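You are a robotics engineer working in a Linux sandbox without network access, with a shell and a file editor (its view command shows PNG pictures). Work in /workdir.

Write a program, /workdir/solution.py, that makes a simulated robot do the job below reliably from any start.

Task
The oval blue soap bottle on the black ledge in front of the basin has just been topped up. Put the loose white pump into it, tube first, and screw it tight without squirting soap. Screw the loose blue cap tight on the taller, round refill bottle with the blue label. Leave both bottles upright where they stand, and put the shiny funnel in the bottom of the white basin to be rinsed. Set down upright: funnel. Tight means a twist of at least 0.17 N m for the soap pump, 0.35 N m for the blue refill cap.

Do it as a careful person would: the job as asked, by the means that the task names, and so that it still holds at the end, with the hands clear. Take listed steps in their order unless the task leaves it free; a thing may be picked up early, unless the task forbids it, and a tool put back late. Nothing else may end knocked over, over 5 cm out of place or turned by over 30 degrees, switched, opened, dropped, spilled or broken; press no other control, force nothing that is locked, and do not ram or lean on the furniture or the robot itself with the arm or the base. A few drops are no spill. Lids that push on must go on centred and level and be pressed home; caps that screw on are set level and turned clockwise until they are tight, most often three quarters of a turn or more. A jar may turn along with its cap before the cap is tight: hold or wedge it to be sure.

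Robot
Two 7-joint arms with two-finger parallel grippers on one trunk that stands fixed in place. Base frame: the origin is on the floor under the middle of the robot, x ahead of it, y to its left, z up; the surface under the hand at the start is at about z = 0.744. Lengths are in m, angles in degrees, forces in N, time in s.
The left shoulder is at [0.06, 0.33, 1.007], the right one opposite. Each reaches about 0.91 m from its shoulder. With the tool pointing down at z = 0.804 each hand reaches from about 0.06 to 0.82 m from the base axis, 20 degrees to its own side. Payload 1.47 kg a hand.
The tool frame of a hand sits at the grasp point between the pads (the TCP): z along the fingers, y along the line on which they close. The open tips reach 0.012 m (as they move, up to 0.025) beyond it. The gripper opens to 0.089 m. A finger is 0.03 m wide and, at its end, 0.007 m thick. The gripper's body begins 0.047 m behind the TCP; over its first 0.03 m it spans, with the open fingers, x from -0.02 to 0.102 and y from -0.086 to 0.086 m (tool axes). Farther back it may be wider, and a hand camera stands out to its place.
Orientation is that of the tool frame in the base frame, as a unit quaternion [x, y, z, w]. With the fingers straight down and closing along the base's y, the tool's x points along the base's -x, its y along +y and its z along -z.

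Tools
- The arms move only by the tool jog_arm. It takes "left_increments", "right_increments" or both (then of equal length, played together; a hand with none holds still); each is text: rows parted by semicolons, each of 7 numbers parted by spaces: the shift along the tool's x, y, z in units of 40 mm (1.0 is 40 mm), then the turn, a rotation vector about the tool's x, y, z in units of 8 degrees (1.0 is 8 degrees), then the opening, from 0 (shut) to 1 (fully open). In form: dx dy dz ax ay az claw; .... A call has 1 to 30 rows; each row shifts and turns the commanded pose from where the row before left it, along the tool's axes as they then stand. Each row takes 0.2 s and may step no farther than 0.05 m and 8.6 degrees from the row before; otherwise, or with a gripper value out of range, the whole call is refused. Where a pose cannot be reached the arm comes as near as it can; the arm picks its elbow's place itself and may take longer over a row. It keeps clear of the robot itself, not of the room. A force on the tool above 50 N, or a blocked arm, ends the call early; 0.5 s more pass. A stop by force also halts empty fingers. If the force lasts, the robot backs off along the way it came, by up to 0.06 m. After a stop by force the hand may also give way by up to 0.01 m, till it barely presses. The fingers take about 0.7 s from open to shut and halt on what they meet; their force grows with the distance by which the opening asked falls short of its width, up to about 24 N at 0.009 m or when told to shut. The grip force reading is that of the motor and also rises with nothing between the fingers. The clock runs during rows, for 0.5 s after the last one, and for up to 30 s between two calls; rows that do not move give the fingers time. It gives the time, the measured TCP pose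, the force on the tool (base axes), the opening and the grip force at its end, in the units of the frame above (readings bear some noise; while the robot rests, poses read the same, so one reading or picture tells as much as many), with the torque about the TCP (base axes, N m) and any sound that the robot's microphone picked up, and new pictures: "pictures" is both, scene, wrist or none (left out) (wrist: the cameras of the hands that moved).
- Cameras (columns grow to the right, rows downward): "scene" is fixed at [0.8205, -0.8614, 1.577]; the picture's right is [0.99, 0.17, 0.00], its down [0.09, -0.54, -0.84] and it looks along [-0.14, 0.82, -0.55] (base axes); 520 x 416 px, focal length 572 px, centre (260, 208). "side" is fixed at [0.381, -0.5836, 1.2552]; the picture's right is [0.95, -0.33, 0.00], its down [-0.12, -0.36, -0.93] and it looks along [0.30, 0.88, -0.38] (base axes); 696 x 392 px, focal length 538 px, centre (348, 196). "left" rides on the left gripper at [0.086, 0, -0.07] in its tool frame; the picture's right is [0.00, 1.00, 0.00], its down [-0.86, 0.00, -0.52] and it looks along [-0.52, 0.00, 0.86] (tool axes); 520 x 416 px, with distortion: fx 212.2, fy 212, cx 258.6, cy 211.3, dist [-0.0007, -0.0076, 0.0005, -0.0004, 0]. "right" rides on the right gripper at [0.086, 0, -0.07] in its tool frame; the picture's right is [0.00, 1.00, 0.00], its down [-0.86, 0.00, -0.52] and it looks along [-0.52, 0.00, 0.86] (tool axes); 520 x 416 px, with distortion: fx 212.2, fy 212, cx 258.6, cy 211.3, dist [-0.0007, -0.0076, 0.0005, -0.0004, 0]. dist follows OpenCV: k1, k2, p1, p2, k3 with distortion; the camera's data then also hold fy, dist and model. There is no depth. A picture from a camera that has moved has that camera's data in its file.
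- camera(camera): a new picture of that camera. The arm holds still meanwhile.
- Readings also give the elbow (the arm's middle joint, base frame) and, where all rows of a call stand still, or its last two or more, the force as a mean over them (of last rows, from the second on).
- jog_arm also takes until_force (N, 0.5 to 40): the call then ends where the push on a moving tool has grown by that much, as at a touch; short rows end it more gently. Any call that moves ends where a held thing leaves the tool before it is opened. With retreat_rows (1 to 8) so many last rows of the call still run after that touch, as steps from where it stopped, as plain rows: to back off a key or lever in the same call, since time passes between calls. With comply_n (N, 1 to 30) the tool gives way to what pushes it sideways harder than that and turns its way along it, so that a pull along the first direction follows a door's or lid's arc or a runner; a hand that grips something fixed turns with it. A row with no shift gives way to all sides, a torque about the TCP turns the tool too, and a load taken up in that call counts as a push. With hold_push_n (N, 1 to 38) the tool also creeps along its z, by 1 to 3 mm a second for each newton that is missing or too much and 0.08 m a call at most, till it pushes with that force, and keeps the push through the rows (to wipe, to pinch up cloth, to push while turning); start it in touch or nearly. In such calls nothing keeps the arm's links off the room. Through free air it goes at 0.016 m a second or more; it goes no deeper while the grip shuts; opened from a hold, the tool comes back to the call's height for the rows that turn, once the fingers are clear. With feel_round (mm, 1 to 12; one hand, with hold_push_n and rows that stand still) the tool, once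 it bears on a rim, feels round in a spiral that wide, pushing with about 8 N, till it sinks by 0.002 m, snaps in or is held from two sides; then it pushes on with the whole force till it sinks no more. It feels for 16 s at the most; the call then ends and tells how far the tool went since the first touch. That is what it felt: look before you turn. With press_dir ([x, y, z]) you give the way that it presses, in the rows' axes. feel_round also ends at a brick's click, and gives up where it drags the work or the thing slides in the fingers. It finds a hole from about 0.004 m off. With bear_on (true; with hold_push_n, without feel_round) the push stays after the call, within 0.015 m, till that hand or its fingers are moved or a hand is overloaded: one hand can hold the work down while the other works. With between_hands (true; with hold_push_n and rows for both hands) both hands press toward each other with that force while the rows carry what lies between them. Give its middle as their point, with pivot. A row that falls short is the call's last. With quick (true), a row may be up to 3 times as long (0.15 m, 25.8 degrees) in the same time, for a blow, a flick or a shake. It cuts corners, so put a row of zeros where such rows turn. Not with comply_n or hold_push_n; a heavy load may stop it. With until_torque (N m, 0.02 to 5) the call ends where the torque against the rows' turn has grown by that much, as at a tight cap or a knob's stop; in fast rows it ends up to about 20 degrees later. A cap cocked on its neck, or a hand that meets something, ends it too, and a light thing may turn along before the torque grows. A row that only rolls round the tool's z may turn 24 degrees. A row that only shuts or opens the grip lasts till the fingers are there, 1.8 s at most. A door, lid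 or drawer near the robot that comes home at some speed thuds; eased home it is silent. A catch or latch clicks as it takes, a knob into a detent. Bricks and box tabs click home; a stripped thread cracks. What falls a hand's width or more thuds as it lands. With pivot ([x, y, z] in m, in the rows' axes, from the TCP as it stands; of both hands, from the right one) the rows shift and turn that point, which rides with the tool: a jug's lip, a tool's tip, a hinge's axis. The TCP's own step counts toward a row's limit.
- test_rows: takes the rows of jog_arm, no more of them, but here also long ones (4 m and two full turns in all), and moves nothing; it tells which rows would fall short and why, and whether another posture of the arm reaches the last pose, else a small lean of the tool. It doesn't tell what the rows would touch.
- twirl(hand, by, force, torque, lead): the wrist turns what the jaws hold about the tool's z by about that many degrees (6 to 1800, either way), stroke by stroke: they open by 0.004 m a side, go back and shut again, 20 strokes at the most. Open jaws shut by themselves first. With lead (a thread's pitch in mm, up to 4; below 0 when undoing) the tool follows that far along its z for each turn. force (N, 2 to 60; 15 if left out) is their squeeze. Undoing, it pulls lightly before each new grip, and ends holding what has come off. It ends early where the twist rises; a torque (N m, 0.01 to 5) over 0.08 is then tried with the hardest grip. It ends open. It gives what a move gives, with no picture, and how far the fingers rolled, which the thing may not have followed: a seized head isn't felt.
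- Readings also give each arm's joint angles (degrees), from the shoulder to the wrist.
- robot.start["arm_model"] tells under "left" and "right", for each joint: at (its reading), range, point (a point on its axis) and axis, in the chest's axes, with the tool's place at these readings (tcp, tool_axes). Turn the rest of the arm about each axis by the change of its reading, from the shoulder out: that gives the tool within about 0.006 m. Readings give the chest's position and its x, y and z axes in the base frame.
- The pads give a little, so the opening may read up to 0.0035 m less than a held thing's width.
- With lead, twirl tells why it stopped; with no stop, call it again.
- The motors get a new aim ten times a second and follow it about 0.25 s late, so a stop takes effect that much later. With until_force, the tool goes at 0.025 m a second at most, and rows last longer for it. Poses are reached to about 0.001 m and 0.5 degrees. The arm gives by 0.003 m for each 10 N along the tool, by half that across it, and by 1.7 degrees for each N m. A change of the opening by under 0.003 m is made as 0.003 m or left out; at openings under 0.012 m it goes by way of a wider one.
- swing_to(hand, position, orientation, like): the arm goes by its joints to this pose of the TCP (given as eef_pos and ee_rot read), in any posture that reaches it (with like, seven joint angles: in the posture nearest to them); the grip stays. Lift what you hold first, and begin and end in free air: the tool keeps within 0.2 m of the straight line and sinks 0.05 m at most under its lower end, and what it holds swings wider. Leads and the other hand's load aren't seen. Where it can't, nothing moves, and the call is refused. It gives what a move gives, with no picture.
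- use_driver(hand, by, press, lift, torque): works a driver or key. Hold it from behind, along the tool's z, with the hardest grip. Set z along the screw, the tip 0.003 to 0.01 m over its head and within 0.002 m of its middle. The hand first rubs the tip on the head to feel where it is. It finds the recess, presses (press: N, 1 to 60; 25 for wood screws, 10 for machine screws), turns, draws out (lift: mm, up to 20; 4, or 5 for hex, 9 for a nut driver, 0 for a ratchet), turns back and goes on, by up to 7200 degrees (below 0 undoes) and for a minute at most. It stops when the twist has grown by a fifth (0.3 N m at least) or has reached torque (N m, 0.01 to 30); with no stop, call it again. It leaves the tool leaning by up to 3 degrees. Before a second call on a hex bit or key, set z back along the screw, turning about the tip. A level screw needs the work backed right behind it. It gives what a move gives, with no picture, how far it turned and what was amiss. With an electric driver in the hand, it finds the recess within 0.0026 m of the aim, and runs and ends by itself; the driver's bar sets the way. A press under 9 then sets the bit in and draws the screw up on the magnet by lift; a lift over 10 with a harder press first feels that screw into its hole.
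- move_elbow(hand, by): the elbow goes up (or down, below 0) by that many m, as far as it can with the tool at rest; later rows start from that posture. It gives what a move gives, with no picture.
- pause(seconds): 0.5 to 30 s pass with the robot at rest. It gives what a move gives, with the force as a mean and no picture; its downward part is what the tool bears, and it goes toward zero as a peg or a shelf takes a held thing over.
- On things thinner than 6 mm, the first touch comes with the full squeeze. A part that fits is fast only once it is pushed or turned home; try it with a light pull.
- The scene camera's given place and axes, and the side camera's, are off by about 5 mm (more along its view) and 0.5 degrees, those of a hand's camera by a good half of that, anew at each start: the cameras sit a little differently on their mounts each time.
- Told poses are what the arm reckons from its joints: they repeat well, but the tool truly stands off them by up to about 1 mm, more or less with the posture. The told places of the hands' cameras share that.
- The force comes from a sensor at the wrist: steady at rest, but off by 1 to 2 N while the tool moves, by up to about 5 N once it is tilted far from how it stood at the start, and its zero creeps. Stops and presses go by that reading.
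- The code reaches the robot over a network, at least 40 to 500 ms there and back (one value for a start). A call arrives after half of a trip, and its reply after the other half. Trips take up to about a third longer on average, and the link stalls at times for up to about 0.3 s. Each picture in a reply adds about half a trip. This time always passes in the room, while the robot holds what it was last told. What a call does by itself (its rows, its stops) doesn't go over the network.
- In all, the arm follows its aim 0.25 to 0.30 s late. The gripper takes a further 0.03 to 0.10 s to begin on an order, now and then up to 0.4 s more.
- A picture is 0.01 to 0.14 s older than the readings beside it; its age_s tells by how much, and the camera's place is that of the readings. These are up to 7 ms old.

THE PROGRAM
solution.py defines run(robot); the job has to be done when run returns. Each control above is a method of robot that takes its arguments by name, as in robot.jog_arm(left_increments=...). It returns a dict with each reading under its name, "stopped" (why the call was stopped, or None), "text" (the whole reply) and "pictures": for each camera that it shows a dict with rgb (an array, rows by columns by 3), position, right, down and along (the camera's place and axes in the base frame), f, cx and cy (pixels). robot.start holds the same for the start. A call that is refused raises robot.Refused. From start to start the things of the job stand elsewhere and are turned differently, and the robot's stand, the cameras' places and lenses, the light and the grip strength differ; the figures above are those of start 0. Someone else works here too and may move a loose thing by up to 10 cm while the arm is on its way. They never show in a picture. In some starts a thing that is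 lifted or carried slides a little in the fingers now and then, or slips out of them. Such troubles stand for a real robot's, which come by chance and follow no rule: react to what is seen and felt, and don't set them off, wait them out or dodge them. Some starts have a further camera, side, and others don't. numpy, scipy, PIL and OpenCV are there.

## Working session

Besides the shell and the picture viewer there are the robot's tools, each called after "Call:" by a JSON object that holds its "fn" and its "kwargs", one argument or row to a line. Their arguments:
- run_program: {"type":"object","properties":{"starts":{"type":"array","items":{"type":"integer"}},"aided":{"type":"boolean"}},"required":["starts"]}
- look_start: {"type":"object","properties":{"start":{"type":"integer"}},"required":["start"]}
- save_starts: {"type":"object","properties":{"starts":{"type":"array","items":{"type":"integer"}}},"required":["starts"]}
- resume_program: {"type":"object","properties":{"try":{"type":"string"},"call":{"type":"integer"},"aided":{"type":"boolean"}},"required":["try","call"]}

Start 0 reads:
t: 0.0
left_eef_pos: [0.3442, 0.1869, 1.1542]
left_ee_rot: [0.0, 1.0, 0.0, 0.0]
left_contact_force: [0.0, 0.0, 0.0]
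left_wrist_torque: [0.0, 0.0, 0.0]
left_gripper_width: 0.0888
left_grip_force: 0.0
left_joint angles: [40.0, -28.5, -8.9, 112.4, -4.3, 95.8, -148.3]
left_elbow: [-0.0069, 0.3971, 1.2891]
right_eef_pos: [0.5238, -0.081, 1.0616]
right_ee_rot: [0.0, 1.0, 0.0, 0.0]
right_contact_force: [0.0, 0.0, 0.0]
right_wrist_torque: [0.0, 0.0, 0.0]
right_gripper_width: 0.0888
right_grip_force: 0.1
right_joint angles: [5.7, 10.4, 25.3, 89.7, -4.5, 80.9, -148.7]
right_elbow: [0.1571, -0.298, 1.287]
chest position: [0.0, 0.0001, 1.007]
chest axes: [[1.0, -0.0002, 0.0], [0.0002, 1.0, 0.0], [0.0, 0.0, 1.0]]
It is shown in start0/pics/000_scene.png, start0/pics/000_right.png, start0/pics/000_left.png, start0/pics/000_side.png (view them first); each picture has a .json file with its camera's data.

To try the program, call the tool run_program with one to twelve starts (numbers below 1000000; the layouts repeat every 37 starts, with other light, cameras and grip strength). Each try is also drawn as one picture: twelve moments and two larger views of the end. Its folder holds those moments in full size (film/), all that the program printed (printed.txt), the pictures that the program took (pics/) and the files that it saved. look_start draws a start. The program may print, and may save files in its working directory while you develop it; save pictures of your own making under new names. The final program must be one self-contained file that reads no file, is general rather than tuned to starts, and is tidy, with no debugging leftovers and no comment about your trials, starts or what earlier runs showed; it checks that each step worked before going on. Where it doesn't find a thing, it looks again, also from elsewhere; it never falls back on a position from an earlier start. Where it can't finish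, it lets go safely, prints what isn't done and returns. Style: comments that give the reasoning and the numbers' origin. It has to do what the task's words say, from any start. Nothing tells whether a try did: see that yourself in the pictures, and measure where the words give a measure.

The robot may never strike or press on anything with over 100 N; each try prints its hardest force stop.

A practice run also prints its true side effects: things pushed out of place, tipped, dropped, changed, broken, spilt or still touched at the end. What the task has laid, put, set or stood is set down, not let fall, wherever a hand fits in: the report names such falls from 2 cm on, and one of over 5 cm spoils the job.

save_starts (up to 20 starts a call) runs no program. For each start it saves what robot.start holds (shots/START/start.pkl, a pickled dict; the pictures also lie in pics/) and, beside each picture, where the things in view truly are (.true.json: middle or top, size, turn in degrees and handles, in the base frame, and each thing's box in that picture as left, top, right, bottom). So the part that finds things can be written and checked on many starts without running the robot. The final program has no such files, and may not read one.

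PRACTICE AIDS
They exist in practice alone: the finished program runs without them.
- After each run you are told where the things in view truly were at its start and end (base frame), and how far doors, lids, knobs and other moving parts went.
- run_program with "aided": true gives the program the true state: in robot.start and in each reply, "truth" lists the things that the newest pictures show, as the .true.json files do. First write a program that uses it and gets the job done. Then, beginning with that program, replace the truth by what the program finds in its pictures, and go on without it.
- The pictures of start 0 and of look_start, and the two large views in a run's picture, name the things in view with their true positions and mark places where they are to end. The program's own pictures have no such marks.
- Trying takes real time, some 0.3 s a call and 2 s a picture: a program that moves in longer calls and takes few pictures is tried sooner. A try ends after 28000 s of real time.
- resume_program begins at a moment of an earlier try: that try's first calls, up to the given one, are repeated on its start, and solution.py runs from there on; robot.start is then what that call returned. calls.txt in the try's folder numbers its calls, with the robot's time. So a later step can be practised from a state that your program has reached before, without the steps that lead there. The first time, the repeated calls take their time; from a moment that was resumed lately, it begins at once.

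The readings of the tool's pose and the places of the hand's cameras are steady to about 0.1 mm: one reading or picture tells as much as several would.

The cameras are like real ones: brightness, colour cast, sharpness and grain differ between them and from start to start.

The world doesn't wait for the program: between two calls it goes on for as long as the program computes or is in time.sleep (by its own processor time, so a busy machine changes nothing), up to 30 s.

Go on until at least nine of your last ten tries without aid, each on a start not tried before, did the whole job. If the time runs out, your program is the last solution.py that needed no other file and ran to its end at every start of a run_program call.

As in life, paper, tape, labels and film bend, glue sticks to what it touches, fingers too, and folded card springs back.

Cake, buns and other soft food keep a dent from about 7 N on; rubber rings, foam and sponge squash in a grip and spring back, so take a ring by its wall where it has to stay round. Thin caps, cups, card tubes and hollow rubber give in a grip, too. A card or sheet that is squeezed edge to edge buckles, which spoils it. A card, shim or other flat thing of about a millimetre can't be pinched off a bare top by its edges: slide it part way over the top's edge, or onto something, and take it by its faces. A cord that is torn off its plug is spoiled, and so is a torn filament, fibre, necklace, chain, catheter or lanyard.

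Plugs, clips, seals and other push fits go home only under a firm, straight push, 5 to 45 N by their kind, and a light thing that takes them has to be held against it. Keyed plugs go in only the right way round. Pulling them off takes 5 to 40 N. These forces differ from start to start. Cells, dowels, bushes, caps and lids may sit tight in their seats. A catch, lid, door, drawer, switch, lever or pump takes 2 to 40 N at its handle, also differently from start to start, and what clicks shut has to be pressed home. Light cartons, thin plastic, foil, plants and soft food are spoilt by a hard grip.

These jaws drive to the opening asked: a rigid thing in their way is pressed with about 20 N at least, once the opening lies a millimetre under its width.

```bash
cd /workdir; ls -laR . | head -50; cat start0/pics/*.json; nproc; free -g; python3 -c "import cv2, scipy, numpy, sys; print(cv2.__version__, scipy.__version__, numpy.__version__, sys.version)"; pip list 2>/dev/null
```

```text
.:
total 16
drwxr-xr-x  4 agent agent 4096 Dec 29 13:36 .
drwxr-xr-x 22 root  root  4096 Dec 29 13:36 ..
drwxr-xr-x  2 agent agent 4096 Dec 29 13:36 pics
drwxr-xr-x  3 agent agent 4096 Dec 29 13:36 start0

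./pics:
total 8
drwxr-xr-x 2 agent agent 4096 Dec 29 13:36 .
drwxr-xr-x 4 agent agent 4096 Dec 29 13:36 ..

./start0:
total 12
drwxr-xr-x 3 agent agent 4096 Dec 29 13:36 .
drwxr-xr-x 4 agent agent 4096 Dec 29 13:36 ..
drwxr-xr-x 2 agent agent 4096 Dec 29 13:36 pics

./start0/pics:
total 1172
drwxr-xr-x 2 agent agent   4096 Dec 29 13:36 .
drwxr-xr-x 3 agent agent   4096 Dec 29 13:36 ..
-rw-r--r-- 1 agent agent    272 Jan  1  1970 000_left.json
-rw-r--r-- 1 agent agent 233474 Jan  1  1970 000_left.png
-rw-r--r-- 1 agent agent    276 Jan  1  1970 000_right.json
-rw-r--r-- 1 agent agent 264662 Jan  1  1970 000_right.png
-rw-r--r-- 1 agent agent    195 Jan  1  1970 000_scene.json
-rw-r--r-- 1 agent agent 318944 Jan  1  1970 000_scene.png
-rw-r--r-- 1 agent agent    198 Jan  1  1970 000_side.json
-rw-r--r-- 1 agent agent 349854 Jan  1  1970 000_side.png
{"position": [0.2582, 0.187, 1.2239], "right": [0.0006, 1.0, -0.001], "down": [0.8551, -0.0, 0.5185], "along": [0.5185, -0.0012, -0.8551], "f": 212.2, "cx": 258.6, "cy": 211.3, "fy": 212.0, "dist": [-0.0007, -0.0076, 0.0005, -0.0004, 0], "model": "radial", "age_s": 0.044}{"position": [0.4382, -0.0822, 1.131], "right": [-0.0003, 1.0, -0.001], "down": [0.8557, 0.0008, 0.5173], "along": [0.5173, -0.0007, -0.8557], "f": 212.2, "cx": 258.6, "cy": 211.3, "fy": 212.0, "dist": [-0.0007, -0.0076, 0.0005, -0.0004, 0], "model": "radial", "age_s": 0.042}{"position": [0.8205, -0.8614, 1.577], "right": [0.9853, 0.171, 0.0], "down": [0.094, -0.5416, -0.8354], "along": [-0.1429, 0.8231, -0.5497], "f": 571.5, "cx": 260.0, "cy": 208.0, "age_s": 0.094}{"position": [0.381, -0.5836, 1.2552], "right": [0.9456, -0.3252, 0.0], "down": [-0.1222, -0.3554, -0.9267], "along": [0.3014, 0.8763, -0.3758], "f": 538.5, "cx": 348.0, "cy": 196.0, "age_s": 0.113}2
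               total        used        free      shared  buff/cache   available
Mem:               3           0           3           0           0           3
Swap:              0           0           0
4.12.0 1.16.1 2.3.5 3.13.15 (main, Aug  5 2026, 12:25:43) [GCC 15.3.0]
```

View /workdir/start0/pics/000_scene.png

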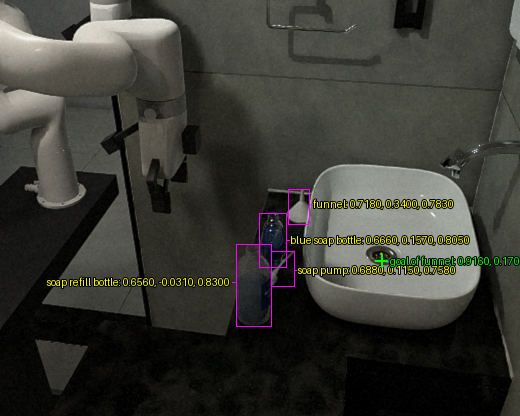

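View /workdir/start0/pics/000_right.png

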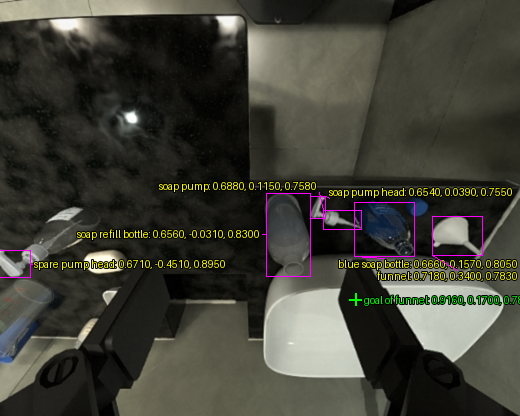

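View /workdir/start0/pics/000_left.png

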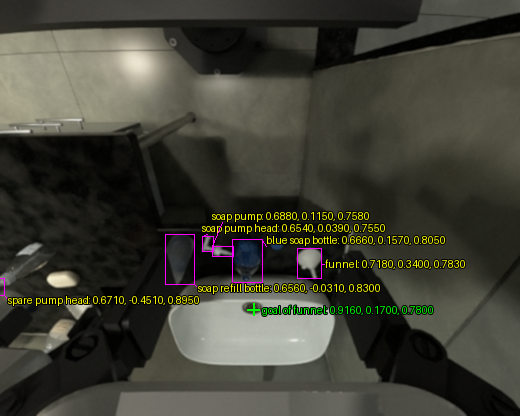

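View /workdir/start0/pics/000_side.png

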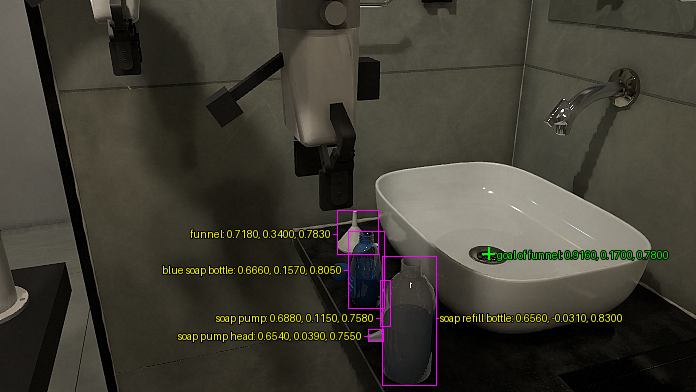

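Call:
{"fn": "save_starts", "kwargs": {
  "starts": [0,1,2,3,4,5,6,7,8,9,10,11,12,13,14,15,16,17,18,19]
}}

```text
shots/0: start.pkl, pics/000_scene.true.json, pics/000_right.true.json, pics/000_left.true.json, pics/000_side.true.json
shots/1: start.pkl, pics/000_scene.true.json, pics/000_right.true.json, pics/000_left.true.json, pics/000_side.true.json
shots/2: start.pkl, pics/000_scene.true.json, pics/000_right.true.json, pics/000_left.true.json, pics/000_side.true.json
shots/3: start.pkl, pics/000_scene.true.json, pics/000_right.true.json, pics/000_left.true.json, pics/000_side.true.json
shots/4: start.pkl, pics/000_scene.true.json, pics/000_right.true.json, pics/000_left.true.json, pics/000_side.true.json
shots/5: start.pkl, pics/000_scene.true.json, pics/000_right.true.json, pics/000_left.true.json, pics/000_side.true.json
shots/6: start.pkl, pics/000_scene.true.json, pics/000_right.true.json, pics/000_left.true.json, pics/000_side.true.json
shots/7: start.pkl, pics/000_scene.true.json, pics/000_right.true.json, pics/000_left.true.json, pics/000_side.true.json
shots/8: start.pkl, pics/000_scene.true.json, pics/000_right.true.json, pics/000_left.true.json, pics/000_side.true.json
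shots/9: start.pkl, pics/000_scene.true.json, pics/000_right.true.json, pics/000_left.true.json, pics/000_side.true.json
shots/10: start.pkl, pics/000_scene.true.json, pics/000_right.true.json, pics/000_left.true.json, pics/000_side.true.json
shots/11: start.pkl, pics/000_scene.true.json, pics/000_right.true.json, pics/000_left.true.json, pics/000_side.true.json
shots/12: start.pkl, pics/000_scene.true.json, pics/000_right.true.json, pics/000_left.true.json, pics/000_side.true.json
shots/13: start.pkl, pics/000_scene.true.json, pics/000_right.true.json, pics/000_left.true.json, pics/000_side.true.json
shots/14: start.pkl, pics/000_scene.true.json, pics/000_right.true.json, pics/000_left.true.json, pics/000_side.true.json
shots/15: start.pkl, pics/000_scene.true.json, pics/000_right.true.json, pics/000_left.true.json, pics/000_side.true.json
shots/16: start.pkl, pics/000_scene.true.json, pics/000_right.true.json, pics/000_left.true.json, pics/000_side.true.json
shots/17: start.pkl, pics/000_scene.true.json, pics/000_right.true.json, pics/000_left.true.json, pics/000_side.true.json
shots/18: start.pkl, pics/000_scene.true.json, pics/000_right.true.json, pics/000_left.true.json, pics/000_side.true.json
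shots/19: start.pkl, pics/000_scene.true.json, pics/000_right.true.json, pics/000_left.true.json, pics/000_side.true.json
```

```bash
cd /workdir; ls shots/0 shots/0/pics; cat shots/0/pics/*.true.json; python3 -c "
import pickle
d=pickle.load(open('shots/0/start.pkl','rb'))
for k,v in d.items():
    if k=='pictures':
        for c,p in v.items():
            print(c,{kk:(vv if kk!='rgb' else vv.shape) for kk,vv in p.items()})
    else: print(k,v)
"
```

```text
shots/0:
pics
start.pkl

shots/0/pics:
000_left.json
000_left.png
000_left.true.json
000_right.json
000_right.png
000_right.true.json
000_scene.json
000_scene.png
000_scene.true.json
000_side.json
000_side.png
000_side.true.json
{"time_s": 0.0, "things": [{"name": "blue soap bottle", "centre": [0.666, 0.157, 0.805], "size": [0.082, 0.058, 0.122], "yaw": -96.0, "tilt": 0, "foot_top_z": [0.744, 0.866], "box": [232, 239, 262, 282]}, {"name": "soap refill bottle", "centre": [0.656, -0.031, 0.83], "size": [0.068, 0.068, 0.172], "yaw": 98.0, "tilt": 0, "foot_top_z": [0.744, 0.916], "box": [165, 234, 194, 284]}, {"name": "funnel", "centre": [0.718, 0.34, 0.783], "size": [0.084, 0.071, 0.078], "yaw": -15.0, "tilt": 0, "foot_top_z": [0.744, 0.822], "box": [297, 248, 321, 278]}, {"name": "basin", "top": [0.916, 0.17, 0.78], "size": [0.24, 0.16], "yaw": -90.0}, {"name": "soap pump head", "centre": [0.654, 0.039, 0.755], "handles": [[0.66, 0.031, 0.758]], "moves": "slides", "axis": [0.32, 0.95, 0.0], "now": -0.0, "shut_open": [0.0, 0.011], "box": [202, 236, 213, 251]}, {"name": "soap pump", "centre": [0.688, 0.115, 0.758], "size": [0.029, 0.029, 0.124], "yaw": -19.0, "tilt": 90, "foot_top_z": [0.74, 0.775], "box": [212, 246, 233, 256]}, {"name": "spare pump head", "centre": [0.671, -0.451, 0.895], "handles": [[0.68, -0.45, 0.901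]], "moves": "slides", "axis": [0.0, 0.0, -1.0], "now": -0.0, "shut_open": [0.0, 0.011], "box": [-19, 278, 4, 295]}]}{"time_s": 0.0, "things": [{"name": "blue soap bottle", "centre": [0.666, 0.157, 0.805], "size": [0.082, 0.058, 0.122], "yaw": -96.0, "tilt": 0, "foot_top_z": [0.744, 0.866], "box": [354, 202, 414, 256]}, {"name": "soap refill bottle", "centre": [0.656, -0.031, 0.83], "size": [0.068, 0.068, 0.172], "yaw": 98.0, "tilt": 0, "foot_top_z": [0.744, 0.916], "box": [266, 193, 310, 276]}, {"name": "funnel", "centre": [0.718, 0.34, 0.783], "size": [0.084, 0.071, 0.078], "yaw": -15.0, "tilt": 0, "foot_top_z": [0.744, 0.822], "box": [432, 216, 482, 255]}, {"name": "basin", "top": [0.916, 0.17, 0.78], "size": [0.24, 0.16], "yaw": -90.0}, {"name": "soap pump head", "centre": [0.654, 0.039, 0.755], "handles": [[0.66, 0.031, 0.758]], "moves": "slides", "axis": [0.32, 0.95, 0.0], "now": -0.0, "shut_open": [0.0, 0.011], "box": [310, 196, 325, 218]}, {"name": "soap pump", "centre": [0.688, 0.115, 0.758], "size": [0.029, 0.029, 0.124], "yaw": -19.0, "tilt": 90, "foot_top_z": [0.74, 0.775], "box": [323, 210, 361, 229]}, {"name": "spare pump head", "centre": [0.671, -0.451, 0.895], "handles": [[0.68, -0.45, 0.901]], "moves": "slides", "axis": [0.0, 0.0, -1.0], "now": -0.0, "shut_open": [0.0, 0.011], "box": [-7, 250, 30, 277]}]}{"time_s": 0.0, "things": [{"name": "blue soap bottle", "centre": [0.666, 0.157, 0.805], "size": [0.082, 0.058, 0.122], "yaw": -96.0, "tilt": 0, "foot_top_z": [0.744, 0.866], "box": [259, 213, 286, 267]}, {"name": "soap refill bottle", "centre": [0.656, -0.031, 0.83], "size": [0.068, 0.068, 0.172], "yaw": 98.0, "tilt": 0, "foot_top_z": [0.744, 0.916], "box": [236, 244, 271, 326]}, {"name": "funnel", "centre": [0.718, 0.34, 0.783], "size": [0.084, 0.071,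 0.078], "yaw": -15.0, "tilt": 0, "foot_top_z": [0.744, 0.822], "box": [288, 189, 309, 224]}, {"name": "basin", "top": [0.916, 0.17, 0.78], "size": [0.24, 0.16], "yaw": -90.0}, {"name": "soap pump head", "centre": [0.654, 0.039, 0.755], "handles": [[0.66, 0.031, 0.758]], "moves": "slides", "axis": [0.32, 0.95, 0.0], "now": -0.0, "shut_open": [0.0, 0.011]}, {"name": "soap pump", "centre": [0.688, 0.115, 0.758], "size": [0.029, 0.029, 0.124], "yaw": -19.0, "tilt": 90, "foot_top_z": [0.74, 0.775], "box": [271, 251, 294, 286]}, {"name": "spare pump head", "centre": [0.671, -0.451, 0.895], "handles": [[0.68, -0.45, 0.901]], "moves": "slides", "axis": [0.0, 0.0, -1.0], "now": -0.0, "shut_open": [0.0, 0.011]}]}{"time_s": 0.0, "things": [{"name": "blue soap bottle", "centre": [0.666, 0.157, 0.805], "size": [0.082, 0.058, 0.122], "yaw": -96.0, "tilt": 0, "foot_top_z": [0.744, 0.866], "box": [348, 231, 384, 308]}, {"name": "soap refill bottle", "centre": [0.656, -0.031, 0.83], "size": [0.068, 0.068, 0.172], "yaw": 98.0, "tilt": 0, "foot_top_z": [0.744, 0.916], "box": [382, 256, 436, 385]}, {"name": "funnel", "centre": [0.718, 0.34, 0.783], "size": [0.084, 0.071, 0.078], "yaw": -15.0, "tilt": 0, "foot_top_z": [0.744, 0.822], "box": [337, 210, 378, 254]}, {"name": "basin", "top": [0.916, 0.17, 0.78], "size": [0.24, 0.16], "yaw": -90.0}, {"name": "soap pump head", "centre": [0.654, 0.039, 0.755], "handles": [[0.66, 0.031, 0.758]], "moves": "slides", "axis": [0.32, 0.95, 0.0], "now": -0.0, "shut_open": [0.0, 0.011], "box": [368, 329, 383, 341]}, {"name": "soap pump", "centre": [0.688, 0.115, 0.758], "size": [0.029, 0.029, 0.124], "yaw": -19.0, "tilt": 90, "foot_top_z": [0.74, 0.775], "box": [380, 280, 390, 326]}, {"name": "spare pump head", "centre": [0.671, -0.451, 0.895], "handles":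 [[0.68, -0.45, 0.901]], "moves": "slides", "axis": [0.0, 0.0, -1.0], "now": -0.0, "shut_open": [0.0, 0.011]}]}stopped None
text t: 0.0
left_eef_pos: [0.3442, 0.1869, 1.1542]
left_ee_rot: [0.0, 1.0, 0.0, 0.0]
left_contact_force: [0.0, 0.0, 0.0]
left_wrist_torque: [0.0, 0.0, 0.0]
left_gripper_width: 0.0888
left_grip_force: 0.0
left_joint angles: [40.0, -28.5, -8.9, 112.4, -4.3, 95.8, -148.3]
left_elbow: [-0.0069, 0.3971, 1.2891]
right_eef_pos: [0.5238, -0.081, 1.0616]
right_ee_rot: [0.0, 1.0, 0.0, 0.0]
right_contact_force: [0.0, 0.0, 0.0]
right_wrist_torque: [0.0, 0.0, 0.0]
right_gripper_width: 0.0888
right_grip_force: 0.1
right_joint angles: [5.7, 10.4, 25.3, 89.7, -4.5, 80.9, -148.7]
right_elbow: [0.1571, -0.298, 1.287]
chest position: [0.0, 0.0001, 1.007]
chest axes: [[1.0, -0.0002, 0.0], [0.0002, 1.0, 0.0], [0.0, 0.0, 1.0]]
t 0.0
left_eef_pos [0.3442, 0.1869, 1.1542]
left_ee_rot [0.0, 1.0, 0.0, 0.0]
left_contact_force [0.0, 0.0, 0.0]
left_wrist_torque [0.0, 0.0, 0.0]
left_gripper_width 0.0888
left_grip_force 0.0
left_joint angles [40.0, -28.5, -8.9, 112.4, -4.3, 95.8, -148.3]
left_elbow [-0.0069, 0.3971, 1.2891]
right_eef_pos [0.5238, -0.081, 1.0616]
right_ee_rot [0.0, 1.0, 0.0, 0.0]
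right_contact_force [0.0, 0.0, 0.0]
right_wrist_torque [0.0, 0.0, 0.0]
right_gripper_width 0.0888
right_grip_force 0.1
right_joint angles [5.7, 10.4, 25.3, 89.7, -4.5, 80.9, -148.7]
right_elbow [0.1571, -0.298, 1.287]
chest position [0.0, 0.0001, 1.007]
chest axes [[1.0, -0.0002, 0.0], [0.0002, 1.0, 0.0], [0.0, 0.0, 1.0]]
scene {'position': array([ 0.8205, -0.8614,  1.577 ]), 'right': array([0.9853, 0.171 , 0.    ]), 'down': array([ 0.094 , -0.5416, -0.8354]), 'along': array([-0.1429,  0.8231, -0.5497]), 'f': 571.5, 'cx': 260.0, 'cy': 208.0, 'age_s': 0.094, 'rgb': (416, 520, 3)}
right {'position': array([ 0.4382, -0.0822,  1.131 ]), 'right': array([-3.e-04,  1.e+00, -1.e-03]), 'down': array([8.557e-01, 8.000e-04, 5.173e-01]), 'along': array([ 5.173e-01, -7.000e-04, -8.557e-01]), 'f': 212.2, 'cx': 258.6, 'cy': 211.3, 'fy': 212.0, 'dist': array([-0.0007, -0.0076,  0.0005, -0.0004,  0.    ]), 'model': 'radial', 'age_s': 0.042, 'rgb': (416, 520, 3)}
left {'position': array([0.2582, 0.187 , 1.2239]), 'right': array([ 6.e-04,  1.e+00, -1.e-03]), 'down': array([ 0.8551, -0.    ,  0.5185]), 'along': array([ 0.5185, -0.0012, -0.8551]), 'f': 212.2, 'cx': 258.6, 'cy': 211.3, 'fy': 212.0, 'dist': array([-0.0007, -0.0076,  0.0005, -0.0004,  0.    ]), 'model': 'radial', 'age_s': 0.044, 'rgb': (416, 520, 3)}
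side {'position': array([ 0.381 , -0.5836,  1.2552]), 'right': array([ 0.9456, -0.3252,  0.    ]), 'down': array([-0.1222, -0.3554, -0.9267]), 'along': array([ 0.3014,  0.8763, -0.3758]), 'f': 538.5, 'cx': 348.0, 'cy': 196.0, 'age_s': 0.113, 'rgb': (392, 696, 3)}
arm_model {'left': {'at': [39.98, -28.5, -8.95, 112.37, -4.29, 95.81, -148.33], 'range': [[-175.0, 175.0], [-116.0, 118.0], [-175.0, 175.0], [-3.0, 181.0], [-175.0, 175.0], [-95.0, 178.0], [-175.0, 175.0]], 'point': [[0.06, 0.33, 0.0], [0.06, 0.33, 0.0], [-0.0471, 0.4198, 0.2575], [-0.007, 0.3968, 0.2822], [0.2794, 0.227, 0.3939], [0.2794, 0.227, 0.3939], [0.3441, 0.1871, 0.2969]], 'axis': [[0.0, 0.0, -1.0], [0.6425, 0.7663, 0.0], [0.3657, -0.3066, -0.8788], [0.53, 0.8448, -0.0742], [-0.8467, 0.5223, -0.1015], [0.5249, 0.8511, 0.0002], [-0.0004, 0.0001, 1.0]], 'slides': [False, False, False, False, False, False, False], 'tcp': [0.3442, 0.1871, 0.1471], 'tool_axes': [[-1.0, -0.0002, -0.0004], [-0.0002, 1.0, -0.0001], [0.0004, -0.0001, -1.0]]}, 'right': {'at': [5.7, 10.43, 25.32, 89.71, -4.48, 80.92, -148.69], 'range': [[-175.0, 175.0], [-116.0, 118.0], [-175.0, 175.0], [-3.0, 181.0], [-175.0, 175.0], [-95.0, 178.0], [-175.0, 175.0]], 'point': [[0.06, -0.33, 0.0], [0.06, -0.33, 0.0], [0.1128, -0.3247, 0.2882], [0.157, -0.2978, 0.2796], [0.4593, -0.1205, 0.3015], [0.4593, -0.1205, 0.3015], [0.5241, -0.081, 0.2045]], 'axis': [[0.0, 0.0, 1.0], [-0.0993, 0.9951, 0.0], [0.1801, 0.018, 0.9835], [-0.5083, 0.8577, 0.0774], [0.843, 0.514, -0.1586], [-0.5205, 0.8538, 0.0002], [-0.0008, -0.0003, -1.0]], 'slides': [False, False, False, False, False, False, False], 'tcp': [0.524, -0.081, 0.0547], 'tool_axes': [[-1.0, -0.001, 0.0008], [-0.001, 1.0, -0.0003], [-0.0008, -0.0003, -1.0]]}}
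```

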